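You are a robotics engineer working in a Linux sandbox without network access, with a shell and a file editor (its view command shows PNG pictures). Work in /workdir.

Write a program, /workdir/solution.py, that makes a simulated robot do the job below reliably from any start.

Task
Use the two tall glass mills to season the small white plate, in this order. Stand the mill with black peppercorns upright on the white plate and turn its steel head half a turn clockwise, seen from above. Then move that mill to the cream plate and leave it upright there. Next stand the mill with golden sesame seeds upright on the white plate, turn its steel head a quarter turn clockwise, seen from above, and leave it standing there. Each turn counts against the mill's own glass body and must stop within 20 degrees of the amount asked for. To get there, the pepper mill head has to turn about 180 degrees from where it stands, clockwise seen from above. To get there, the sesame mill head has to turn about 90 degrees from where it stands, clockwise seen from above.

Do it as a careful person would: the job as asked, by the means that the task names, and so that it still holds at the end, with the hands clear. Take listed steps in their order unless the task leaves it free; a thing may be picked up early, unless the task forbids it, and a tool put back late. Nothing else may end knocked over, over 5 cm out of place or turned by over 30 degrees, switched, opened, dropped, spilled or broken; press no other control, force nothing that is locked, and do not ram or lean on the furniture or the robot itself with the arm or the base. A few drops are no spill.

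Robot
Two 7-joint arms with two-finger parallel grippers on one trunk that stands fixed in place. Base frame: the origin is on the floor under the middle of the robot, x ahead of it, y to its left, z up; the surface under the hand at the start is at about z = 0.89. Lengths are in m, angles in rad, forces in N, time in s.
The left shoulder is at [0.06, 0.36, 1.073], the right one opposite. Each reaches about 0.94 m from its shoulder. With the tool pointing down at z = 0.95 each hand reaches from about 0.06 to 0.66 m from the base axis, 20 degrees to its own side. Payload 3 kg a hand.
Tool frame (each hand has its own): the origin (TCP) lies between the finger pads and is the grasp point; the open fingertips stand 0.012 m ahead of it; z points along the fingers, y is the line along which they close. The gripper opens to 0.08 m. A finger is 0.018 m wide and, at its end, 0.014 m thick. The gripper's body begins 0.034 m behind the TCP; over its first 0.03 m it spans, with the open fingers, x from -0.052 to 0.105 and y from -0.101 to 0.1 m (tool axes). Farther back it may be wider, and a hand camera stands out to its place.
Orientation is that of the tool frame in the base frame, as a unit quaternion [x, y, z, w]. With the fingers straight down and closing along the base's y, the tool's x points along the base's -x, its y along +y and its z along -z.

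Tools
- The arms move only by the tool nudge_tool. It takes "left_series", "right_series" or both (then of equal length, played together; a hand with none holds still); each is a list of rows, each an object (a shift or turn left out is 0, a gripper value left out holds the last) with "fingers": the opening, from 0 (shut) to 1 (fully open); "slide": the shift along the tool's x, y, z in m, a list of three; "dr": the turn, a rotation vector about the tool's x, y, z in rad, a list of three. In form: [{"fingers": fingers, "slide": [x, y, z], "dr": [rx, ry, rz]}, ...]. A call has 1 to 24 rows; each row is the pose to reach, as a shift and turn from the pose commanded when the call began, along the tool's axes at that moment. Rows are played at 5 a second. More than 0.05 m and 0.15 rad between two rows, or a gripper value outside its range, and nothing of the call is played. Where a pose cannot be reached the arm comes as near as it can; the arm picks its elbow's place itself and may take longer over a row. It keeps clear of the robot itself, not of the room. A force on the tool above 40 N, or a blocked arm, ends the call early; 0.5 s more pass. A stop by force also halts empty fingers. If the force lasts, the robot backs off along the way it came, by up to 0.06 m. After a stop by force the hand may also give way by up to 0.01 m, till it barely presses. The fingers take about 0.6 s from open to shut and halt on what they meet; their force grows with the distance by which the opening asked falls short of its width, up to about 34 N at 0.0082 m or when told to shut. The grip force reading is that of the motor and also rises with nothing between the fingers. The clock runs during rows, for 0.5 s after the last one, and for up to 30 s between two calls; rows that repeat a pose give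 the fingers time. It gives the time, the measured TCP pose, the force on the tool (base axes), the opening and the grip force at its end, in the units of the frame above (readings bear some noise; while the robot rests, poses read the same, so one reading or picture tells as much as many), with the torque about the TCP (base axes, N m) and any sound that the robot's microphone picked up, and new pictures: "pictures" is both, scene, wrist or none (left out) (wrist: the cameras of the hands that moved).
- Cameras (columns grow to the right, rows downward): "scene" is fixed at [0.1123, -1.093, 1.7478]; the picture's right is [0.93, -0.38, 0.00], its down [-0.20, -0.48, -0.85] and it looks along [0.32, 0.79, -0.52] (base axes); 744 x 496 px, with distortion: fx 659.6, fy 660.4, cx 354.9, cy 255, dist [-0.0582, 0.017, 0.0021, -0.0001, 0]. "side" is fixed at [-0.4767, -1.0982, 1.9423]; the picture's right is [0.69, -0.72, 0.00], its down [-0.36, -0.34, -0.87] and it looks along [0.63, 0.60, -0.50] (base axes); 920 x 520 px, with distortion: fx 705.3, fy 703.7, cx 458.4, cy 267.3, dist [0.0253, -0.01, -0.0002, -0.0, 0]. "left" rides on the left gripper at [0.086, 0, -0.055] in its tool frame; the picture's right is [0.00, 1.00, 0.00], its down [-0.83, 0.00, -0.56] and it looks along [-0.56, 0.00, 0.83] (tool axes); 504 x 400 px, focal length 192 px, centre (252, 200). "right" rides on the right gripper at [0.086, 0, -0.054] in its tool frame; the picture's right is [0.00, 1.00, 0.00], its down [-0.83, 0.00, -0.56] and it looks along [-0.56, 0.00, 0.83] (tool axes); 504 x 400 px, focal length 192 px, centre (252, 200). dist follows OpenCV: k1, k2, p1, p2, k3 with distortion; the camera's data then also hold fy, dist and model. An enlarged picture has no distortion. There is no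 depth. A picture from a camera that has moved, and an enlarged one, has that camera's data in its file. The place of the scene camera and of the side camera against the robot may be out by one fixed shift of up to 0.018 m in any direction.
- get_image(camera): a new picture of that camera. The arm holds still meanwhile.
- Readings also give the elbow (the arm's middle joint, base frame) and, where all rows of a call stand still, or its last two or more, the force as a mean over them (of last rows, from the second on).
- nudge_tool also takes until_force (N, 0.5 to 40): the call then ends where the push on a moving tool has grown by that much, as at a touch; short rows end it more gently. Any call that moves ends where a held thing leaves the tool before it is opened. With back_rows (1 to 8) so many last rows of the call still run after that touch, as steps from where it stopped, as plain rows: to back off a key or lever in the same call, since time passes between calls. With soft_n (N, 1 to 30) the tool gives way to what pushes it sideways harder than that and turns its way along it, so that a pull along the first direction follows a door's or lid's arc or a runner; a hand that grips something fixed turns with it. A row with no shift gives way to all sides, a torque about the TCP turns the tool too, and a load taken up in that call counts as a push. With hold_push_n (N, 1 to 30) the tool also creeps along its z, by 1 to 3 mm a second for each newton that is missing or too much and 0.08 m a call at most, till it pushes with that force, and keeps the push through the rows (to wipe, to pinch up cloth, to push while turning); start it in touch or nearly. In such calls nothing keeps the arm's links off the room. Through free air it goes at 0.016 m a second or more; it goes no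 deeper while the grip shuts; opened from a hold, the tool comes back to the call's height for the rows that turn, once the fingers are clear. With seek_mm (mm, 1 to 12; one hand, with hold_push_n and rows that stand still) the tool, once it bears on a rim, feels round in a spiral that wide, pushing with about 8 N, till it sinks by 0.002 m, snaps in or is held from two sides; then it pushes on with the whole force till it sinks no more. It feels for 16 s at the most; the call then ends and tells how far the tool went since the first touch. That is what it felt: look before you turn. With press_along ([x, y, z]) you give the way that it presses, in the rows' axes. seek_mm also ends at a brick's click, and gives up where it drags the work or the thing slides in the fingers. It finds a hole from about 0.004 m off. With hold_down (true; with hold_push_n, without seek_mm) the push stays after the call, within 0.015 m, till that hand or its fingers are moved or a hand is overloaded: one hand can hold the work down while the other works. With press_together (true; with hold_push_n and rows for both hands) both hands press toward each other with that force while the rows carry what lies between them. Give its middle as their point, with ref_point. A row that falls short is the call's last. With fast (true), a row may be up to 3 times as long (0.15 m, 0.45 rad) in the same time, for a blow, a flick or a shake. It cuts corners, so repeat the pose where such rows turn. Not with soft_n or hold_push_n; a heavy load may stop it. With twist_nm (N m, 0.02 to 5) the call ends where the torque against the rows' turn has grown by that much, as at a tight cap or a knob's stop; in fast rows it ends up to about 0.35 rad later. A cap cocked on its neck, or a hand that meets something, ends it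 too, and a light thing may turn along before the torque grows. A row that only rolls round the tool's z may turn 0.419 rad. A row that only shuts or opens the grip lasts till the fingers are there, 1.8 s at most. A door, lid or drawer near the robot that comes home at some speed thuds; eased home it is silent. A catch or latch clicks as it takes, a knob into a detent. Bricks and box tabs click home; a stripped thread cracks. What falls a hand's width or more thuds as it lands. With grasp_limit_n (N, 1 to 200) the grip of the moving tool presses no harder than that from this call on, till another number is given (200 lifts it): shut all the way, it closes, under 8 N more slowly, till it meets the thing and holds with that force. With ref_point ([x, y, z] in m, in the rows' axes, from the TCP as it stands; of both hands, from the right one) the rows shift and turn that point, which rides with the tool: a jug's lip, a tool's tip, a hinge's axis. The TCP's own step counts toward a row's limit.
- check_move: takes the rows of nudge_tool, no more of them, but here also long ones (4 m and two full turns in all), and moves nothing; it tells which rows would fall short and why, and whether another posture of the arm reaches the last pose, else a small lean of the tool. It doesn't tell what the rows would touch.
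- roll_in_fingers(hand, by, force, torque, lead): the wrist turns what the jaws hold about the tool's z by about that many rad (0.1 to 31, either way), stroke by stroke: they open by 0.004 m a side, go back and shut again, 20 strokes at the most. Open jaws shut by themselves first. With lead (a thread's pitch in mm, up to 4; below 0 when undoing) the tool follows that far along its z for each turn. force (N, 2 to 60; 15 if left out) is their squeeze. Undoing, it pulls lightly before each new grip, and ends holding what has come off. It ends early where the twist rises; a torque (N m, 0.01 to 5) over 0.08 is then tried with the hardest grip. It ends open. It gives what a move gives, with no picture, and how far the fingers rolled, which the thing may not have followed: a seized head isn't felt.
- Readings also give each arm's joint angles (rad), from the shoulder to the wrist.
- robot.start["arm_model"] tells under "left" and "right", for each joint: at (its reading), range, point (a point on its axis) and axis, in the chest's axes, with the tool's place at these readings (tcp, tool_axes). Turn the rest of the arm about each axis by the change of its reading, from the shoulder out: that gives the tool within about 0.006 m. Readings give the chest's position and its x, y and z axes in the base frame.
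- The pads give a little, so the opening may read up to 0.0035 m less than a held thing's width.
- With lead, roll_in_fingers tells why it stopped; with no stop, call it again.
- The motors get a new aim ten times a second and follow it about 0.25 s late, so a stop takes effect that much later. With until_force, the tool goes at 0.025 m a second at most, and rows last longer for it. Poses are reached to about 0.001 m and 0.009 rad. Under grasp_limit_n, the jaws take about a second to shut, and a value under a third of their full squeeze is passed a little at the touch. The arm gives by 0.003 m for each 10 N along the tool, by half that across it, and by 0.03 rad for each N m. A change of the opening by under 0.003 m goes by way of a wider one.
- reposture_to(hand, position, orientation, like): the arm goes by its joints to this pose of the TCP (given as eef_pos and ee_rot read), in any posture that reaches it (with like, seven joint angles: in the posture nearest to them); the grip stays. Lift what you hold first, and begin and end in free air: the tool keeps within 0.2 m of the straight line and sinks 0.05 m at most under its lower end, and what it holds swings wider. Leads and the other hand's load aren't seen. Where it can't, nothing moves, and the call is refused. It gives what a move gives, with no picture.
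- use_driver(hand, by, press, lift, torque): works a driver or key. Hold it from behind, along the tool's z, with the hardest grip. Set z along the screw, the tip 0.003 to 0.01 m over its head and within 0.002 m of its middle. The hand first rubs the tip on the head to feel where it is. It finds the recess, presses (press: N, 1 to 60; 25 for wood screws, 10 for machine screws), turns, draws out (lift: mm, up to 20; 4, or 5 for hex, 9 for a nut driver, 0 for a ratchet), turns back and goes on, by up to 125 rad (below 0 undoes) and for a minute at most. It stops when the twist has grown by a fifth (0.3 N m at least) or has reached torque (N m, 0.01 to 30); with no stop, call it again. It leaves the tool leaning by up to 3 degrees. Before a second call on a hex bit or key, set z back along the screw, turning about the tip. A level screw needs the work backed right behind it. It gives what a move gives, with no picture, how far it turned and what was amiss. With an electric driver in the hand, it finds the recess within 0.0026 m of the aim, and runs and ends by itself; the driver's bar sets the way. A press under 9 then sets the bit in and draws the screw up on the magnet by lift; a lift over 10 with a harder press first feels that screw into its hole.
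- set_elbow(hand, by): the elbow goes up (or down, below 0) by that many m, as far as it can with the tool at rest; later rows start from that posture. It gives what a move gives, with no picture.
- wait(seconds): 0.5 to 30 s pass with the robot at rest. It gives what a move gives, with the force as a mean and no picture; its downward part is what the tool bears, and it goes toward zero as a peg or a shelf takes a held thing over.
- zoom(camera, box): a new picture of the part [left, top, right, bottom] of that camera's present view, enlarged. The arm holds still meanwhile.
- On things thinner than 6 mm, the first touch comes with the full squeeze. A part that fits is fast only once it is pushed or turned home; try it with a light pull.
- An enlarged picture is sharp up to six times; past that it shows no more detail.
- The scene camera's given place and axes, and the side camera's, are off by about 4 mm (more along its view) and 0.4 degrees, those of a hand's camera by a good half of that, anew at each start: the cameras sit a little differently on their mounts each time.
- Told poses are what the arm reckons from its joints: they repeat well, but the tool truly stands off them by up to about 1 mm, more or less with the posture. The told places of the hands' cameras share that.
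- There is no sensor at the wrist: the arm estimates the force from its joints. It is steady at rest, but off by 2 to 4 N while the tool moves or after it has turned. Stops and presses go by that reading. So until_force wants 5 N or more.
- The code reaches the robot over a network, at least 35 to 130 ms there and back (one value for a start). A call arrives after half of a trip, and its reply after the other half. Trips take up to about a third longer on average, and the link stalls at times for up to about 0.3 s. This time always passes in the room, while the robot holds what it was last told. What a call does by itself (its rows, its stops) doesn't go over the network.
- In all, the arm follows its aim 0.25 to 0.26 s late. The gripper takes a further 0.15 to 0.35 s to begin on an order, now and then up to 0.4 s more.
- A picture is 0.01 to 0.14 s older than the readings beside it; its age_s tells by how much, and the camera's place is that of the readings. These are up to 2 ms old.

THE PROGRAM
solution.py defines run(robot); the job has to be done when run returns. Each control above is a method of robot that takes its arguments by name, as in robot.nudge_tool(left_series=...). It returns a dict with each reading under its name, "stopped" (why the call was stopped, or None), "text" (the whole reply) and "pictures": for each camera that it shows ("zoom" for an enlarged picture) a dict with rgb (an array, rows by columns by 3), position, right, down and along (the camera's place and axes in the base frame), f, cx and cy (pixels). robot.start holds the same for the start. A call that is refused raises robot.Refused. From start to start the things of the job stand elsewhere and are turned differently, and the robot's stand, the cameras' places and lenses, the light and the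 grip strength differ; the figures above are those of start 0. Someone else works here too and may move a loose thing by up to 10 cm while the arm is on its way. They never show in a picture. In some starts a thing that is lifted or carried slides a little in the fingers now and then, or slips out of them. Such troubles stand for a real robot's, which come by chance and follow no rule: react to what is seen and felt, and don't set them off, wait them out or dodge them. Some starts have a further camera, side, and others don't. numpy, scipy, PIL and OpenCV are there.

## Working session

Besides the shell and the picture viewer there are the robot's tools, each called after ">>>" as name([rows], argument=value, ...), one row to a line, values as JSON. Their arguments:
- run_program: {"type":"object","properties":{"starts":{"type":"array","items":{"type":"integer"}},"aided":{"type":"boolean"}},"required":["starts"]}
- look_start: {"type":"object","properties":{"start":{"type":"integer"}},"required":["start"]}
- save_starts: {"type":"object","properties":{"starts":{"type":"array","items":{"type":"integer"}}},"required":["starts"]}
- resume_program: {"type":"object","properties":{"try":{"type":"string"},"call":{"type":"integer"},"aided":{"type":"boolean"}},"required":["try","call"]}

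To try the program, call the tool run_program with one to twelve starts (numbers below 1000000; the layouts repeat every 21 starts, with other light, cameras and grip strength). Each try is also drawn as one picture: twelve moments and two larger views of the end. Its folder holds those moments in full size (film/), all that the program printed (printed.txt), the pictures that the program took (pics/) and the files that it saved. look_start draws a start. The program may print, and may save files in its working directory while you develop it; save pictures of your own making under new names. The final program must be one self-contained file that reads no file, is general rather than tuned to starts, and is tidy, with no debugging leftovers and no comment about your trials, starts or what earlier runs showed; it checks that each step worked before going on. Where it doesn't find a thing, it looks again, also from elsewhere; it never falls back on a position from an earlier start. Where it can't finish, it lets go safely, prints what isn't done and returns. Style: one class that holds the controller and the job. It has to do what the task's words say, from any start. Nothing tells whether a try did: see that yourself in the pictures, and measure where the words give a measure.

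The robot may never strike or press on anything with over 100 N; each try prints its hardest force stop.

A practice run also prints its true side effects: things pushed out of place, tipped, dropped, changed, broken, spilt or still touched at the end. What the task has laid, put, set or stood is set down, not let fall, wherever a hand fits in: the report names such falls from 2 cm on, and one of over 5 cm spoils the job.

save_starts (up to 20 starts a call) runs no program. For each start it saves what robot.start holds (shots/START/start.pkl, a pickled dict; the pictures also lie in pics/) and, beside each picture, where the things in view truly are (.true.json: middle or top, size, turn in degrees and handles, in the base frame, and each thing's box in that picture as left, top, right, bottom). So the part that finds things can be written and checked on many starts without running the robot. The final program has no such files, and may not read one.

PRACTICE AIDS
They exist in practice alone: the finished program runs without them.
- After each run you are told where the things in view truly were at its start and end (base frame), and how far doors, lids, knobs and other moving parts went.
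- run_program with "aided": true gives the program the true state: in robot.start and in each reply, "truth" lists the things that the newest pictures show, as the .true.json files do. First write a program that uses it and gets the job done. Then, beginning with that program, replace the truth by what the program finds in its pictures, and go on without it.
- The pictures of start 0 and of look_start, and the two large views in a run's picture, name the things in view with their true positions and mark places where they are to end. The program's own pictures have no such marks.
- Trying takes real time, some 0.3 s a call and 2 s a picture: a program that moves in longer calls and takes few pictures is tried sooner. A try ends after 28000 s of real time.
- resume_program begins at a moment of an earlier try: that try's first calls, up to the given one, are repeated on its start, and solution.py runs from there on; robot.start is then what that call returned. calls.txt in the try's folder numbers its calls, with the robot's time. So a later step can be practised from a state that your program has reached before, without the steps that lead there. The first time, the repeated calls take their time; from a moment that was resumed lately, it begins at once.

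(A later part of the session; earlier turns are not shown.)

>>> run_program(starts=[2100,2101,2102,2103,2104,2105,2106,2107,2108,2109,2110], aided=false)

```text
start 2100: the program ran to its end; ended at 233 s after 168 calls; force stops 0; side effects: none; picture: runs/018_start2100/film.png
truly, at the start (base frame, m): pepper mill middle [0.782, 0.095, 0.959], turned 119.0 degrees; side plate middle [0.551, 0.03, 0.9], turned 126.0 degrees; pepper mill head middle [0.782, 0.095, 1.053], turned to 0.0 degrees (shut 0.0, open 360.0); side plate middle [0.373, -0.305, 0.9], turned 174.0 degrees; sesame mill middle [0.762, -0.084, 0.959], turned 65.0 degrees; sesame mill head middle [0.762, -0.084, 1.053], turned to 0.0 degrees (shut 0.0, open 360.0); ladle middle [0.743, 0.136, 1.326], turned -38.0 degrees; serving spoon middle [0.746, 0.099, 1.323], turned -38.0 degrees; narrow turner middle [0.744, 0.051, 1.327], turned -38.0 degrees; cotton glove middle [0.735, -0.184, 1.342], its own corners [[0.681, -0.134, 1.339], [0.697, -0.165, 1.267], [0.772, -0.226, 1.265], [0.761, -0.197, 1.436]], 22% lying open; rubber glove middle [0.74, -0.3, 1.285], its own corners [[0.672, -0.261, 1.217], [0.675, -0.28, 1.226], [0.799, -0.334, 1.149], [0.775, -0.308, 1.449]], 15% lying open; wide turner middle [0.746, 0.006, 1.32], turned -38.0 degrees; palm scrubber middle [0.736, -0.082, 1.36], turned -150.0 degrees; cotton glove loop middle [0.744, -0.182, 1.447], turned -91.0 degrees; cotton glove middle [0.767, -0.18, 1.342], its own corners [[0.73, -0.138, 1.265], [0.741, -0.167, 1.436], [0.821, -0.23, 1.339], [0.805, -0.199, 1.267]], 23% lying open; palm scrubber middle [0.754, -0.113, 1.352], turned -150.0 degrees
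truly, at the end (base frame, m): pepper mill middle [0.375, -0.307, 0.966], turned 119.0 degrees; side plate middle [0.551, 0.03, 0.9], turned 126.0 degrees; pepper mill head middle [0.375, -0.307, 1.059], turned to -179.5 degrees (shut 0.0, open 360.0); side plate middle [0.373, -0.305, 0.9], turned 174.0 degrees; sesame mill middle [0.55, 0.03, 0.966], turned 66.0 degrees; sesame mill head middle [0.55, 0.03, 1.059], turned to -89.5 degrees (shut 0.0, open 360.0); rubber glove middle [0.739, -0.299, 1.285], its own corners [[0.67, -0.259, 1.218], [0.673, -0.278, 1.227], [0.795, -0.334, 1.148], [0.775, -0.308, 1.449]], 16% lying open; rubber glove middle [0.76, -0.287, 1.285], its own corners [[0.695, -0.242, 1.218], [0.727, -0.279, 1.448], [0.822, -0.314, 1.149], [0.803, -0.295, 1.233]], 16% lying open; rubber glove loop middle [0.744, -0.293, 1.46], turned -91.0 degrees; cotton glove middle [0.735, -0.184, 1.342], its own corners [[0.681, -0.134, 1.339], [0.697, -0.165, 1.267], [0.772, -0.226, 1.265], [0.761, -0.197, 1.436]], 22% lying open; rubber glove loop middle [0.758, -0.293, 1.46], turned -91.0 degrees
truly, parts that move: pepper mill head turns from 0 (shut) to 360 (open) degrees: 0 at the start, -179.5 to 0 on the way, -179.5 at the end; sesame mill head turns from 0 (shut) to 360 (open) degrees: 0 at the start, -89.5 to 0 on the way, -89.5 at the end; kitchen scale tare button slides from 0 (shut) to 2 (open) mm: -0 at the start, -0 to -0 on the way, -0 at the end
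Done: turned the pepper mill by 180 and the sesame mill by 90 degrees.

start 2101: the program ran to its end; ended at 249 s after 181 calls; force stops 0; side effects: none; picture: runs/018_start2101/film.png
truly, at the start (base frame, m): pepper mill middle [0.793, 0.069, 0.959], turned 42.0 degrees; side plate middle [0.38, 0.16, 0.9], turned 110.0 degrees; pepper mill head middle [0.793, 0.069, 1.053], turned to 0.0 degrees (shut 0.0, open 360.0); side plate middle [0.611, -0.284, 0.9], turned -22.0 degrees; sesame mill middle [0.917, 0.009, 0.959], turned 152.0 degrees; sesame mill head middle [0.917, 0.009, 1.053], turned to 0.0 degrees (shut 0.0, open 360.0); ladle middle [0.743, 0.186, 1.326], turned -38.0 degrees; serving spoon middle [0.746, 0.149, 1.323], turned -38.0 degrees; cotton glove middle [0.735, -0.134, 1.342], its own corners [[0.681, -0.084, 1.339], [0.697, -0.115, 1.267], [0.772, -0.176, 1.265], [0.761, -0.147, 1.436]], 22% lying open; narrow turner middle [0.744, 0.101, 1.327], turned -38.0 degrees; rubber glove middle [0.74, -0.249, 1.285], its own corners [[0.672, -0.211, 1.217], [0.675, -0.23, 1.226], [0.799, -0.284, 1.149], [0.775, -0.257, 1.449]], 15% lying open; wide turner middle [0.746, 0.056, 1.32], turned -38.0 degrees; cotton glove middle [0.767, -0.13, 1.342], its own corners [[0.73, -0.088, 1.265], [0.741, -0.117, 1.436], [0.821, -0.18, 1.339], [0.805, -0.149, 1.267]], 23% lying open; rubber glove middle [0.762, -0.236, 1.285], its own corners [[0.696, -0.194, 1.217], [0.727, -0.229, 1.448], [0.826, -0.261, 1.149], [0.805, -0.243, 1.234]], 16% lying open; palm scrubber middle [0.736, -0.032, 1.36], turned -150.0 degrees; palm scrubber middle [0.754, -0.063, 1.352], turned -150.0 degrees
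truly, at the end (base frame, m): pepper mill middle [0.61, -0.288, 0.966], turned 18.0 degrees; side plate middle [0.38, 0.16, 0.9], turned 110.0 degrees; pepper mill head middle [0.61, -0.288, 1.059], turned to -178.9 degrees (shut 0.0, open 360.0); side plate middle [0.611, -0.284, 0.9], turned -22.0 degrees; sesame mill middle [0.377, 0.162, 0.966], turned 141.0 degrees; sesame mill head middle [0.377, 0.162, 1.059], turned to -90.0 degrees (shut 0.0, open 360.0); rubber glove middle [0.74, -0.249, 1.285], its own corners [[0.672, -0.211, 1.217], [0.675, -0.23, 1.226], [0.799, -0.284, 1.149], [0.775, -0.257, 1.449]], 15% lying open; rubber glove middle [0.762, -0.236, 1.285], its own corners [[0.696, -0.194, 1.217], [0.727, -0.229, 1.448], [0.826, -0.261, 1.149], [0.805, -0.243, 1.234]], 16% lying open; mug middle [0.58, 0.37, 0.937], turned 110.0 degrees
truly, parts that move: pepper mill head turns from 0 (shut) to 360 (open) degrees: 0 at the start, -178.9 to 0.2 on the way, -178.9 at the end; sesame mill head turns from 0 (shut) to 360 (open) degrees: 0 at the start, -90 to 0 on the way, -90 at the end; filter tap lever turns from 0 (shut) to 35 (open) degrees: -0 at the start, -0 to -0 on the way, -0 at the end; hand soap pump slides from 0 (shut) to 16 (open) mm: -0 at the start, -0 to -0 on the way, -0 at the end
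Done: turned the pepper mill by 180 and the sesame mill by 90 degrees.

start 2102: the program ran to its end; ended at 249 s after 171 calls; force stops 0; side effects: none; picture: runs/018_start2102/film.png
truly, at the start (base frame, m): pepper mill middle [0.827, 0.035, 0.959], turned -160.0 degrees; side plate middle [0.47, 0.125, 0.9], turned -80.0 degrees; pepper mill head middle [0.827, 0.035, 1.053], turned to 0.0 degrees (shut 0.0, open 360.0); side plate middle [0.664, -0.185, 0.9], turned 46.0 degrees; sesame mill middle [0.865, -0.087, 0.959], turned 92.0 degrees; sesame mill head middle [0.865, -0.087, 1.053], turned to 0.0 degrees (shut 0.0, open 360.0); rubber glove middle [0.84, -0.3, 1.285], its own corners [[0.772, -0.261, 1.217], [0.775, -0.28, 1.226], [0.899, -0.334, 1.149], [0.875, -0.308, 1.449]], 15% lying open; rubber glove middle [0.862, -0.287, 1.285], its own corners [[0.796, -0.244, 1.217], [0.827, -0.279, 1.448], [0.926, -0.312, 1.149], [0.905, -0.294, 1.234]], 16% lying open; cotton glove middle [0.835, -0.184, 1.342], its own corners [[0.781, -0.134, 1.339], [0.797, -0.165, 1.267], [0.872, -0.226, 1.265], [0.861, -0.197, 1.436]], 22% lying open; cotton glove middle [0.867, -0.18, 1.342], its own corners [[0.83, -0.138, 1.265], [0.841, -0.167, 1.436], [0.921, -0.23, 1.339], [0.905, -0.199, 1.267]], 23% lying open; palm scrubber middle [0.854, -0.113, 1.352], turned -150.0 degrees; palm scrubber middle [0.836, -0.082, 1.36], turned -150.0 degrees; wooden spatula middle [0.845, -0.045, 1.285], turned -38.0 degrees; wide turner middle [0.846, 0.006, 1.32], turned -38.0 degrees
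truly, at the end (base frame, m): pepper mill middle [0.668, -0.187, 0.966], turned -160.0 degrees; side plate middle [0.47, 0.125, 0.9], turned -80.0 degrees; pepper mill head middle [0.668, -0.187, 1.059], turned to -179.7 degrees (shut 0.0, open 360.0); side plate middle [0.664, -0.185, 0.9], turned 46.0 degrees; sesame mill middle [0.467, 0.123, 0.966], turned 129.0 degrees; sesame mill head middle [0.467, 0.123, 1.059], turned to -89.8 degrees (shut 0.0, open 360.0)
truly, parts that move: pepper mill head turns from 0 (shut) to 360 (open) degrees: 0 at the start, -179.7 to 0 on the way, -179.7 at the end; sesame mill head turns from 0 (shut) to 360 (open) degrees: 0 at the start, -89.8 to 0 on the way, -89.8 at the end; cutlery drawer slides from 0 (shut) to 420 (open) mm: 0 at the start, 0 to 0 on the way, 0 at the end; room light switch turns from -5 (shut) to 5 (open) degrees: 5 at the start, 5 to 5 on the way, 5 at the end
Done: turned the pepper mill by 180 and the sesame mill by 90 degrees.

start 2103: the program ran to its end; ended at 236 s after 171 calls; force stops 0; side effects: none; picture: runs/018_start2103/film.png
truly, at the start (base frame, m): pepper mill middle [0.704, 0.121, 0.959], turned 156.0 degrees; side plate middle [0.526, 0.02, 0.9], turned -75.0 degrees; pepper mill head middle [0.704, 0.121, 1.053], turned to 0.0 degrees (shut 0.0, open 360.0); side plate middle [0.601, -0.253, 0.9], turned 180.0 degrees; sesame mill middle [0.782, -0.042, 0.959], turned -167.0 degrees; sesame mill head middle [0.782, -0.042, 1.053], turned to 0.0 degrees (shut 0.0, open 360.0); cotton glove middle [0.735, -0.184, 1.342], its own corners [[0.681, -0.134, 1.339], [0.697, -0.165, 1.267], [0.772, -0.226, 1.265], [0.761, -0.197, 1.436]], 22%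 lying open; ladle middle [0.743, 0.136, 1.326], turned -38.0 degrees; serving spoon middle [0.746, 0.099, 1.323], turned -38.0 degrees; cotton glove loop middle [0.744, -0.182, 1.447], turned -91.0 degrees; narrow turner middle [0.744, 0.051, 1.327], turned -38.0 degrees; cotton glove loop middle [0.758, -0.182, 1.447], turned -91.0 degrees; palm scrubber middle [0.736, -0.082, 1.36], turned -150.0 degrees; cotton glove middle [0.767, -0.18, 1.342], its own corners [[0.73, -0.138, 1.265], [0.741, -0.167, 1.436], [0.821, -0.23, 1.339], [0.805, -0.199, 1.267]], 23% lying open; palm scrubber middle [0.754, -0.113, 1.352], turned -150.0 degrees; rubber glove middle [0.74, -0.299, 1.285], its own corners [[0.672, -0.261, 1.217], [0.675, -0.28, 1.226], [0.799, -0.334, 1.149], [0.775, -0.307, 1.449]], 15% lying open
truly, at the end (base frame, m): pepper mill middle [0.599, -0.252, 0.966], turned 155.0 degrees; side plate middle [0.526, 0.02, 0.9], turned -75.0 degrees; pepper mill head middle [0.599, -0.252, 1.059], turned to -180.0 degrees (shut 0.0, open 360.0); side plate middle [0.601, -0.253, 0.9], turned 180.0 degrees; sesame mill middle [0.526, 0.021, 0.966], turned -172.0 degrees; sesame mill head middle [0.526, 0.021, 1.059], turned to -90.2 degrees (shut 0.0, open 360.0); rubber glove middle [0.74, -0.299, 1.285], its own corners [[0.672, -0.261, 1.217], [0.675, -0.28, 1.226], [0.799, -0.334, 1.149], [0.775, -0.307, 1.449]], 15% lying open; rubber glove middle [0.762, -0.286, 1.285], its own corners [[0.696, -0.244, 1.217], [0.727, -0.279, 1.448], [0.826, -0.311, 1.149], [0.805, -0.293, 1.234]], 16% lying open; cotton glove middle [0.735, -0.184, 1.342], its own corners [[0.681, -0.134, 1.339], [0.697, -0.165, 1.267], [0.772, -0.226, 1.265], [0.761, -0.197, 1.436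]], 22% lying open
truly, parts that move: pepper mill head turns from 0 (shut) to 360 (open) degrees: 0 at the start, -180 to 0 on the way, -180 at the end; sesame mill head turns from 0 (shut) to 360 (open) degrees: 0 at the start, -90.2 to 0 on the way, -90.2 at the end; kitchen scale tare button slides from 0 (shut) to 2 (open) mm: -0 at the start, -0 to -0 on the way, -0 at the end; small tongs arm turns from 0 (shut) to 3 (open) degrees: -0 at the start, -0 to -0 on the way, -0 at the end
Done: turned the pepper mill by 180 and the sesame mill by 90 degrees.

start 2104: the program ran to its end; ended at 257 s after 185 calls; force stops 0; side effects: none; picture: runs/018_start2104/film.png
truly, at the start (base frame, m): pepper mill middle [0.784, 0.108, 0.959], turned -154.0 degrees; side plate middle [0.528, 0.078, 0.9], turned -69.0 degrees; pepper mill head middle [0.784, 0.108, 1.053], turned to 0.0 degrees (shut 0.0, open 360.0); side plate middle [0.627, -0.229, 0.9], turned 145.0 degrees; sesame mill middle [0.89, 0.044, 0.959], turned -90.0 degrees; sesame mill head middle [0.89, 0.044, 1.053], turned to -0.0 degrees (shut 0.0, open 360.0); rubber glove middle [0.74, -0.199, 1.285], its own corners [[0.672, -0.161, 1.217], [0.675, -0.18, 1.226], [0.799, -0.234, 1.149], [0.775, -0.207, 1.449]], 15% lying open; cotton glove middle [0.735, -0.084, 1.342], its own corners [[0.681, -0.034, 1.339], [0.697, -0.065, 1.267], [0.772, -0.126, 1.265], [0.761, -0.097, 1.436]], 22% lying open; rubber glove middle [0.762, -0.186, 1.285], its own corners [[0.696, -0.144, 1.217], [0.727, -0.179, 1.448], [0.826, -0.211, 1.149], [0.805, -0.193, 1.234]], 16% lying open; ladle middle [0.743, 0.236, 1.326], turned -38.0 degrees; serving spoon middle [0.746, 0.199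, 1.323], turned -38.0 degrees; narrow turner middle [0.744, 0.151, 1.327], turned -38.0 degrees; cotton glove middle [0.767, -0.08, 1.342], its own corners [[0.73, -0.038, 1.265], [0.741, -0.067, 1.436], [0.821, -0.13, 1.339], [0.805, -0.099, 1.267]], 23% lying open; palm scrubber middle [0.754, -0.013, 1.352], turned -150.0 degrees; palm scrubber middle [0.736, 0.018, 1.36], turned -150.0 degrees; wide turner middle [0.746, 0.106, 1.32], turned -38.0 degrees
truly, at the end (base frame, m): pepper mill middle [0.626, -0.227, 0.966], turned -153.0 degrees; side plate middle [0.528, 0.078, 0.9], turned -69.0 degrees; pepper mill head middle [0.626, -0.227, 1.059], turned to -179.8 degrees (shut 0.0, open 360.0); side plate middle [0.627, -0.229, 0.9], turned 145.0 degrees; sesame mill middle [0.528, 0.074, 0.966], turned -126.0 degrees; sesame mill head middle [0.528, 0.074, 1.059], turned to -89.6 degrees (shut 0.0, open 360.0); ladle middle [0.743, 0.236, 1.326], turned -38.0 degrees; rubber glove middle [0.739, -0.199, 1.285], its own corners [[0.67, -0.159, 1.218], [0.673, -0.178, 1.227], [0.795, -0.234, 1.148], [0.775, -0.208, 1.449]], 15% lying open; mug middle [0.58, 0.42, 0.937], turned 110.0 degrees; serving spoon middle [0.746, 0.199, 1.323], turned -38.0 degrees
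truly, parts that move: pepper mill head turns from 0 (shut) to 360 (open) degrees: 0 at the start, -179.8 to 0 on the way, -179.8 at the end; sesame mill head turns from 0 (shut) to 360 (open) degrees: -0 at the start, -89.6 to -0 on the way, -89.6 at the end; filter tap lever turns from 0 (shut) to 35 (open) degrees: -0 at the start, -0 to -0 on the way, -0 at the end; hand soap pump slides from 0 (shut) to 16 (open) mm: -0 at the start, -0 to -0 on the way, -0 at the end; small tongs arm turns from 0 (shut) to 3 (open) degrees: -0 at the start, -0 to -0 on the way, -0 at the end; long tongs arm turns from 0 (shut) to 4 (open) degrees: -0 at the start, -0 to -0 on the way, -0 at the end
Done: turned the pepper mill by 180 and the sesame mill by 89 degrees.

start 2105: the program ran to its end; ended at 250 s after 183 calls; force stops 0; side effects: none; picture: runs/018_start2105/film.png
truly, at the start (base frame, m): pepper mill middle [0.756, -0.021, 0.959], turned 74.0 degrees; side plate middle [0.531, 0.125, 0.9], turned -169.0 degrees; pepper mill head middle [0.756, -0.021, 1.053], turned to 0.0 degrees (shut 0.0, open 360.0); side plate middle [0.615, -0.206, 0.9], turned -13.0 degrees; sesame mill middle [0.89, -0.056, 0.959], turned -90.0 degrees; sesame mill head middle [0.89, -0.056, 1.053], turned to -0.0 degrees (shut 0.0, open 360.0); cotton glove middle [0.735, -0.184, 1.342], its own corners [[0.681, -0.134, 1.339], [0.697, -0.165, 1.267], [0.772, -0.226, 1.265], [0.761, -0.197, 1.436]], 22% lying open; cotton glove loop middle [0.744, -0.182, 1.447], turned -91.0 degrees; ladle middle [0.743, 0.136, 1.326], turned -38.0 degrees; palm scrubber middle [0.736, -0.082, 1.36], turned -150.0 degrees; cotton glove loop middle [0.758, -0.182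, 1.447], turned -91.0 degrees; serving spoon middle [0.746, 0.099, 1.323], turned -38.0 degrees; rubber glove loop middle [0.744, -0.293, 1.46], turned -91.0 degrees; palm scrubber middle [0.754, -0.113, 1.352], turned -150.0 degrees; cotton glove middle [0.767, -0.18, 1.342], its own corners [[0.73, -0.138, 1.265], [0.741, -0.167, 1.436], [0.821, -0.23, 1.339], [0.805, -0.199, 1.267]], 23% lying open; narrow turner middle [0.744, 0.051, 1.327], turned -38.0 degrees
truly, at the end (base frame, m): pepper mill middle [0.616, -0.203, 0.966], turned 74.0 degrees; side plate middle [0.531, 0.125, 0.9], turned -169.0 degrees; pepper mill head middle [0.616, -0.203, 1.059], turned to -179.3 degrees (shut 0.0, open 360.0); side plate middle [0.615, -0.206, 0.9], turned -13.0 degrees; sesame mill middle [0.531, 0.127, 0.966], turned -84.0 degrees; sesame mill head middle [0.531, 0.127, 1.059], turned to -90.1 degrees (shut 0.0, open 360.0); rubber glove middle [0.74, -0.299, 1.285], its own corners [[0.672, -0.261, 1.217], [0.675, -0.28, 1.226], [0.799, -0.334, 1.149], [0.775, -0.307, 1.449]], 15% lying open; rubber glove middle [0.762, -0.286, 1.285], its own corners [[0.696, -0.244, 1.217], [0.727, -0.279, 1.448], [0.826, -0.311, 1.149], [0.805, -0.293, 1.234]], 16% lying open; rubber glove loop middle [0.744, -0.293, 1.46], turned -91.0 degrees; cotton glove middle [0.735, -0.184, 1.342], its own corners [[0.681, -0.134, 1.339], [0.697, -0.165, 1.267], [0.772, -0.226, 1.265], [0.761, -0.197, 1.436]], 22% lying open
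truly, parts that move: pepper mill head turns from 0 (shut) to 360 (open) degrees: 0 at the start, -179.3 to 0.2 on the way, -179.3 at the end; sesame mill head turns from 0 (shut) to 360 (open) degrees: -0 at the start, -90.1 to -0 on the way, -90.1 at the end; kitchen scale tare button slides from 0 (shut) to 2 (open) mm: -0 at the start, -0 to -0 on the way, -0 at the end
Done: turned the pepper mill by 180 and the sesame mill by 90 degrees.

start 2106: the program ran to its end; ended at 237 s after 170 calls; force stops 0; side effects: none; picture: runs/018_start2106/film.png
truly, at the start (base frame, m): pepper mill middle [0.789, 0.043, 0.959], turned 83.0 degrees; side plate middle [0.475, 0.099, 0.9], turned 161.0 degrees; pepper mill head middle [0.789, 0.043, 1.053], turned to 0.0 degrees (shut 0.0, open 360.0); side plate middle [0.516, -0.356, 0.9], turned -152.0 degrees; sesame mill middle [0.751, -0.082, 0.959], turned -142.0 degrees; sesame mill head middle [0.751, -0.082, 1.053], turned to 0.0 degrees (shut 0.0, open 360.0); rubber glove middle [0.74, -0.299, 1.285], its own corners [[0.672, -0.261, 1.217], [0.675, -0.28, 1.226], [0.799, -0.334, 1.149], [0.775, -0.307, 1.449]], 15% lying open; ladle middle [0.743, 0.136, 1.326], turned -38.0 degrees; serving spoon middle [0.746, 0.099, 1.323], turned -38.0 degrees; cotton glove middle [0.735, -0.184, 1.342], its own corners [[0.681, -0.134, 1.339], [0.697, -0.165, 1.267], [0.772, -0.226, 1.265], [0.761, -0.197, 1.436]], 22% lying open; narrow turner middle [0.744, 0.051, 1.327], turned -38.0 degrees; rubber glove middle [0.762, -0.286, 1.285], its own corners [[0.696, -0.244, 1.217], [0.727, -0.279, 1.448], [0.826, -0.311, 1.149], [0.805, -0.293, 1.234]], 16% lying open; wide turner middle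 [0.746, 0.006, 1.32], turned -38.0 degrees; cotton glove middle [0.767, -0.18, 1.342], its own corners [[0.73, -0.138, 1.265], [0.741, -0.167, 1.436], [0.821, -0.23, 1.339], [0.805, -0.199, 1.267]], 23% lying open; palm scrubber middle [0.754, -0.113, 1.352], turned -150.0 degrees; palm scrubber middle [0.736, -0.082, 1.36], turned -150.0 degrees
truly, at the end (base frame, m): pepper mill middle [0.519, -0.354, 0.966], turned 59.0 degrees; side plate middle [0.475, 0.099, 0.9], turned 161.0 degrees; pepper mill head middle [0.519, -0.354, 1.059], turned to -179.6 degrees (shut 0.0, open 360.0); side plate middle [0.516, -0.356, 0.9], turned -152.0 degrees; sesame mill middle [0.474, 0.097, 0.966], turned -144.0 degrees; sesame mill head middle [0.474, 0.097, 1.059], turned to -90.2 degrees (shut 0.0, open 360.0); rubber glove middle [0.74, -0.299, 1.285], its own corners [[0.672, -0.261, 1.217], [0.675, -0.28, 1.226], [0.799, -0.334, 1.149], [0.775, -0.307, 1.449]], 15% lying open; rubber glove middle [0.762, -0.286, 1.285], its own corners [[0.696, -0.244, 1.217], [0.727, -0.279, 1.448], [0.826, -0.311, 1.149], [0.805, -0.293, 1.234]], 16% lying open; cotton glove middle [0.735, -0.184, 1.342], its own corners [[0.681, -0.134, 1.339], [0.697, -0.165, 1.267], [0.772, -0.226, 1.265], [0.761, -0.197, 1.436]], 22% lying open
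truly, parts that move: pepper mill head turns from 0 (shut) to 360 (open) degrees: 0 at the start, -179.6 to 0.1 on the way, -179.6 at the end; sesame mill head turns from 0 (shut) to 360 (open) degrees: 0 at the start, -90.2 to 0 on the way, -90.2 at the end; filter tap lever turns from 0 (shut) to 35 (open) degrees: -0 at the start, -0 to -0 on the way, -0 at the end; small tongs arm turns from 0 (shut) to 3 (open) degrees: -0 at the start, -0 to -0 on the way, -0 at the end; long tongs arm turns from 0 (shut) to 4 (open) degrees: -0 at the start, -0 to -0 on the way, -0 at the end
Done: turned the pepper mill by 180 and the sesame mill by 90 degrees.

start 2107: the program ran to its end; ended at 239 s after 171 calls; force stops 0; side effects: none; picture: runs/018_start2107/film.png
truly, at the start (base frame, m): pepper mill middle [0.705, -0.038, 0.959], turned 26.0 degrees; side plate middle [0.468, -0.128, 0.9], turned -132.0 degrees; pepper mill head middle [0.705, -0.038, 1.053], turned to 0.0 degrees (shut 0.0, open 360.0); side plate middle [0.748, -0.265, 0.9], turned 85.0 degrees; sesame mill middle [0.831, -0.059, 0.959], turned -12.0 degrees; sesame mill head middle [0.831, -0.059, 1.053], turned to 0.0 degrees (shut 0.0, open 360.0); ladle middle [0.793, 0.136, 1.326], turned -38.0 degrees; serving spoon middle [0.796, 0.099, 1.323], turned -38.0 degrees; narrow turner middle [0.794, 0.051, 1.327], turned -38.0 degrees; wide turner middle [0.796, 0.006, 1.32], turned -38.0 degrees; rubber glove middle [0.79, -0.299, 1.285], its own corners [[0.722, -0.261, 1.217], [0.725, -0.28, 1.226], [0.849, -0.334, 1.149], [0.825, -0.307, 1.449]], 15% lying open; cotton glove middle [0.785, -0.184, 1.342], its own corners [[0.731, -0.134, 1.339], [0.747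, -0.165, 1.267], [0.822, -0.226, 1.265], [0.811, -0.197, 1.436]], 22% lying open; rubber glove middle [0.812, -0.286, 1.285], its own corners [[0.746, -0.244, 1.217], [0.777, -0.279, 1.448], [0.876, -0.311, 1.149], [0.855, -0.293, 1.234]], 16% lying open; palm scrubber middle [0.786, -0.082, 1.36], turned -150.0 degrees; wooden spatula middle [0.795, -0.045, 1.285], turned -38.0 degrees; cotton glove middle [0.817, -0.18, 1.342], its own corners [[0.78, -0.138, 1.265], [0.791, -0.167, 1.436], [0.871, -0.23, 1.339], [0.855, -0.199, 1.267]], 23% lying open
truly, at the end (base frame, m): pepper mill middle [0.748, -0.26, 0.966], turned 25.0 degrees; side plate middle [0.468, -0.128, 0.9], turned -132.0 degrees; pepper mill head middle [0.748, -0.26, 1.059], turned to -179.6 degrees (shut 0.0, open 360.0); side plate middle [0.748, -0.265, 0.9], turned 85.0 degrees; sesame mill middle [0.465, -0.128, 0.966], turned -13.0 degrees; sesame mill head middle [0.465, -0.128, 1.059], turned to -90.2 degrees (shut 0.0, open 360.0)
truly, parts that move: pepper mill head turns from 0 (shut) to 360 (open) degrees: 0 at the start, -179.6 to 0 on the way, -179.6 at the end; sesame mill head turns from 0 (shut) to 360 (open) degrees: 0 at the start, -90.2 to 0 on the way, -90.2 at the end; kitchen scale tare button slides from 0 (shut) to 2 (open) mm: -0 at the start, -0 to -0 on the way, -0 at the end; small tongs arm turns from 0 (shut) to 3 (open) degrees: -0 at the start, -0 to -0 on the way, -0 at the end; filter tap lever turns from 0 (shut) to 35 (open) degrees: -0 at the start, -0 to -0 on the way, -0 at the end
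Done: turned the pepper mill by 180 and the sesame mill by 90 degrees.

start 2108: the program ran to its end; ended at 286 s after 201 calls; force stops 0; side effects: none; picture: runs/018_start2108/film.png
truly, at the start (base frame, m): pepper mill middle [0.843, -0.048, 0.959], turned -177.0 degrees; side plate middle [0.424, 0.088, 0.9], turned -30.0 degrees; pepper mill head middle [0.843, -0.048, 1.053], turned to 0.0 degrees (shut 0.0, open 360.0); side plate middle [0.384, -0.176, 0.9], turned 178.0 degrees; sesame mill middle [0.744, -0.084, 0.959], turned 7.0 degrees; sesame mill head middle [0.744, -0.084, 1.053], turned to 0.0 degrees (shut 0.0, open 360.0); cotton glove middle [0.735, -0.184, 1.342], its own corners [[0.681, -0.134, 1.339], [0.697, -0.165, 1.267], [0.772, -0.226, 1.265], [0.761, -0.197, 1.436]], 22% lying open; cotton glove loop middle [0.744, -0.182, 1.447], turned -91.0 degrees; rubber glove loop middle [0.744, -0.293, 1.46], turned -91.0 degrees; rubber glove middle [0.74, -0.3, 1.285], its own corners [[0.672, -0.261, 1.217], [0.675, -0.28, 1.226], [0.799, -0.334, 1.149], [0.775, -0.308, 1.449]], 15% lying open; cotton glove middle [0.767, -0.18, 1.342], its own corners [[0.73, -0.138, 1.265], [0.741, -0.167, 1.436], [0.821, -0.23, 1.339], [0.805, -0.199, 1.267]], 23% lying open; cotton glove loop middle [0.758, -0.182, 1.447], turned -91.0 degrees; rubber glove loop middle [0.758, -0.293, 1.46], turned -91.0 degrees; palm scrubber middle [0.736, -0.082, 1.36], turned -150.0 degrees; palm scrubber middle [0.754, -0.113, 1.352], turned -150.0 degrees; rubber glove middle [0.762, -0.287, 1.285], its own corners [[0.696, -0.244, 1.217], [0.727, -0.279, 1.448], [0.826, -0.312, 1.149], [0.805, -0.294, 1.234]], 16% lying open
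truly, at the end (base frame, m): pepper mill middle [0.382, -0.174, 0.966], turned -176.0 degrees; side plate middle [0.424, 0.088, 0.9], turned -30.0 degrees; pepper mill head middle [0.382, -0.174, 1.059], turned to -179.7 degrees (shut 0.0, open 360.0); side plate middle [0.384, -0.176, 0.9], turned 178.0 degrees; sesame mill middle [0.428, 0.095, 0.966], turned -12.0 degrees; sesame mill head middle [0.428, 0.095, 1.059], turned to -89.9 degrees (shut 0.0, open 360.0); rubber glove middle [0.74, -0.3, 1.285], its own corners [[0.672, -0.261, 1.217], [0.675, -0.28, 1.226], [0.799, -0.334, 1.149], [0.775, -0.308, 1.449]], 15% lying open; rubber glove middle [0.762, -0.287, 1.285], its own corners [[0.696, -0.244, 1.217], [0.727, -0.279, 1.448], [0.826, -0.312, 1.149], [0.805, -0.294, 1.234]], 16% lying open; rubber glove loop middle [0.744, -0.293, 1.46], turned -91.0 degrees; cotton glove middle [0.735, -0.184, 1.342], its own corners [[0.681, -0.134, 1.339], [0.697, -0.165, 1.267], [0.772, -0.226, 1.265], [0.761, -0.197, 1.436]], 22% lying open; rubber glove loop middle [0.758, -0.293, 1.46], turned -91.0 degrees
truly, parts that move: pepper mill head turns from 0 (shut) to 360 (open) degrees: 0 at the start, -179.7 to 0 on the way, -179.7 at the end; sesame mill head turns from 0 (shut) to 360 (open) degrees: 0 at the start, -89.9 to 0 on the way, -89.9 at the end; downlight switch turns from -5 (shut) to 5 (open) degrees: 5 at the start, 5 to 5 on the way, 5 at the end
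Done: turned the pepper mill by 180 and the sesame mill by 90 degrees.

start 2109: the program ran to its end; ended at 254 s after 176 calls; force stops 0; side effects: none; picture: runs/018_start2109/film.png
truly, at the start (base frame, m): pepper mill middle [0.727, -0.056, 0.959], turned -93.0 degrees; side plate middle [0.443, 0.015, 0.9], turned -145.0 degrees; pepper mill head middle [0.727, -0.056, 1.053], turned to 0.0 degrees (shut 0.0, open 360.0); side plate middle [0.578, -0.263, 0.9], turned -44.0 degrees; sesame mill middle [0.858, -0.105, 0.959], turned -91.0 degrees; sesame mill head middle [0.858, -0.105, 1.053], turned to 0.0 degrees (shut 0.0, open 360.0); cotton glove middle [0.735, -0.234, 1.342], its own corners [[0.681, -0.184, 1.339], [0.697, -0.215, 1.267], [0.772, -0.276, 1.265], [0.761, -0.247, 1.436]], 22% lying open; rubber glove middle [0.74, -0.349, 1.285], its own corners [[0.672, -0.311, 1.217], [0.675, -0.33, 1.226], [0.799, -0.384, 1.149], [0.775, -0.357, 1.449]], 15% lying open; cotton glove middle [0.767, -0.23, 1.342], its own corners [[0.73, -0.188, 1.265], [0.741, -0.217, 1.436], [0.821, -0.28, 1.339], [0.805, -0.249, 1.267]], 23% lying open; ladle middle [0.743, 0.086, 1.326], turned -38.0 degrees; palm scrubber middle [0.754, -0.163, 1.352], turned -150.0 degrees; rubber glove middle [0.762, -0.336, 1.285], its own corners [[0.696, -0.294, 1.217], [0.727, -0.329, 1.448], [0.826, -0.361, 1.149], [0.805, -0.343, 1.234]], 16% lying open; palm scrubber middle [0.736, -0.132, 1.36], turned -150.0 degrees; serving spoon middle [0.746, 0.049, 1.323], turned -38.0 degrees; narrow turner middle [0.744, 0.001, 1.327], turned -38.0 degrees; wooden spatula middle [0.745, -0.095, 1.285], turned -38.0 degrees
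truly, at the end (base frame, m): pepper mill middle [0.578, -0.264, 0.966], turned -93.0 degrees; side plate middle [0.443, 0.015, 0.9], turned -145.0 degrees; pepper mill head middle [0.578, -0.264, 1.059], turned to -180.2 degrees (shut 0.0, open 360.0); side plate middle [0.578, -0.263, 0.9], turned -43.0 degrees; sesame mill middle [0.441, 0.015, 0.966], turned -95.0 degrees; sesame mill head middle [0.441, 0.015, 1.059], turned to -89.9 degrees (shut 0.0, open 360.0); rubber glove middle [0.74, -0.349, 1.285], its own corners [[0.672, -0.311, 1.217], [0.675, -0.33, 1.226], [0.799, -0.384, 1.149], [0.775, -0.357, 1.449]], 15% lying open; rubber glove middle [0.762, -0.336, 1.285], its own corners [[0.696, -0.294, 1.217], [0.727, -0.329, 1.448], [0.826, -0.361, 1.149], [0.805, -0.343, 1.234]], 16% lying open; cotton glove middle [0.735, -0.234, 1.342], its own corners [[0.681, -0.184, 1.339], [0.697, -0.215, 1.267], [0.772, -0.276, 1.265], [0.761, -0.247, 1.436]], 22% lying open
truly, parts that move: pepper mill head turns from 0 (shut) to 360 (open) degrees: 0 at the start, -180.2 to 0 on the way, -180.2 at the end; sesame mill head turns from 0 (shut) to 360 (open) degrees: 0 at the start, -89.9 to 0 on the way, -89.9 at the end; kitchen scale tare button slides from 0 (shut) to 2 (open) mm: -0 at the start, -0 to -0 on the way, -0 at the end; room light switch turns from -5 (shut) to 5 (open) degrees: 5 at the start, 5 to 5 on the way, 5 at the end; downlight switch turns from -5 (shut) to 5 (open) degrees: 5 at the start, 5 to 5 on the way, 5 at the end; strip light switch turns from -5 (shut) to 5 (open) degrees: 5 at the start, 5 to 5 on the way, 5 at the end
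Done: turned the pepper mill by 180 and the sesame mill by 90 degrees.

start 2110: the program ran to its end; ended at 299 s after 186 calls; force stops 0; side effects: none; picture: runs/018_start2110/film.png
truly, at the start (base frame, m): pepper mill middle [0.89, 0.012, 0.959], turned -90.0 degrees; side plate middle [0.359, -0.046, 0.9], turned -84.0 degrees; pepper mill head middle [0.89, 0.012, 1.053], turned to 0.0 degrees (shut 0.0, open 360.0); side plate middle [0.622, -0.19, 0.9], turned 145.0 degrees; sesame mill middle [0.89, -0.057, 0.959], turned -90.0 degrees; sesame mill head middle [0.89, -0.057, 1.053], turned to -0.0 degrees (shut 0.0, open 360.0); ladle middle [0.743, 0.136, 1.326], turned -38.0 degrees; serving spoon middle [0.746, 0.099, 1.323], turned -38.0 degrees; narrow turner middle [0.744, 0.051, 1.327], turned -38.0 degrees; cotton glove middle [0.735, -0.184, 1.342], its own corners [[0.681, -0.134, 1.339], [0.697, -0.165, 1.267], [0.772, -0.226, 1.265], [0.761, -0.197, 1.436]], 22% lying open; wide turner middle [0.746, 0.006, 1.32], turned -38.0 degrees; rubber glove middle [0.74, -0.3, 1.285], its own corners [[0.672, -0.261, 1.217], [0.675, -0.28, 1.226], [0.799, -0.334, 1.149], [0.775, -0.308, 1.449]], 15% lying open; rubber glove middle [0.762, -0.287, 1.285], its own corners [[0.696, -0.244, 1.217], [0.727, -0.279, 1.448], [0.826, -0.312, 1.149], [0.805, -0.294, 1.234]], 16% lying open; cotton glove middle [0.767, -0.18, 1.342], its own corners [[0.73, -0.138, 1.265], [0.741, -0.167, 1.436], [0.821, -0.23, 1.339], [0.805, -0.199, 1.267]], 23% lying open; palm scrubber middle [0.736, -0.082, 1.36], turned -150.0 degrees; palm scrubber middle [0.754, -0.113, 1.352], turned -150.0 degrees
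truly, at the end (base frame, m): pepper mill middle [0.624, -0.188, 0.966], turned -82.0 degrees; side plate middle [0.359, -0.046, 0.9], turned -84.0 degrees; pepper mill head middle [0.624, -0.188, 1.059], turned to -178.7 degrees (shut 0.0, open 360.0); side plate middle [0.622, -0.19, 0.9], turned 145.0 degrees; sesame mill middle [0.364, -0.051, 0.966], turned -87.0 degrees; sesame mill head middle [0.364, -0.051, 1.059], turned to -89.9 degrees (shut 0.0, open 360.0); rubber glove middle [0.74, -0.3, 1.285], its own corners [[0.672, -0.261, 1.217], [0.675, -0.28, 1.226], [0.799, -0.334, 1.149], [0.775, -0.308, 1.449]], 15% lying open; rubber glove middle [0.762, -0.287, 1.285], its own corners [[0.696, -0.244, 1.217], [0.727, -0.279, 1.448], [0.826, -0.312, 1.149], [0.805, -0.294, 1.234]], 16% lying open; cotton glove middle [0.735, -0.184, 1.342], its own corners [[0.681, -0.134, 1.339], [0.697, -0.165, 1.267], [0.772, -0.226, 1.265], [0.761, -0.197, 1.436]], 22% lying open
truly, parts that move: pepper mill head turns from 0 (shut) to 360 (open) degrees: 0 at the start, -178.7 to 0 on the way, -178.7 at the end; sesame mill head turns from 0 (shut) to 360 (open) degrees: -0 at the start, -89.9 to -0 on the way, -89.9 at the end; kitchen scale tare button slides from 0 (shut) to 2 (open) mm: -0 at the start, -0 to -0 on the way, -0 at the end
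Done: turned the pepper mill by 179 and the sesame mill by 90 degrees.
```

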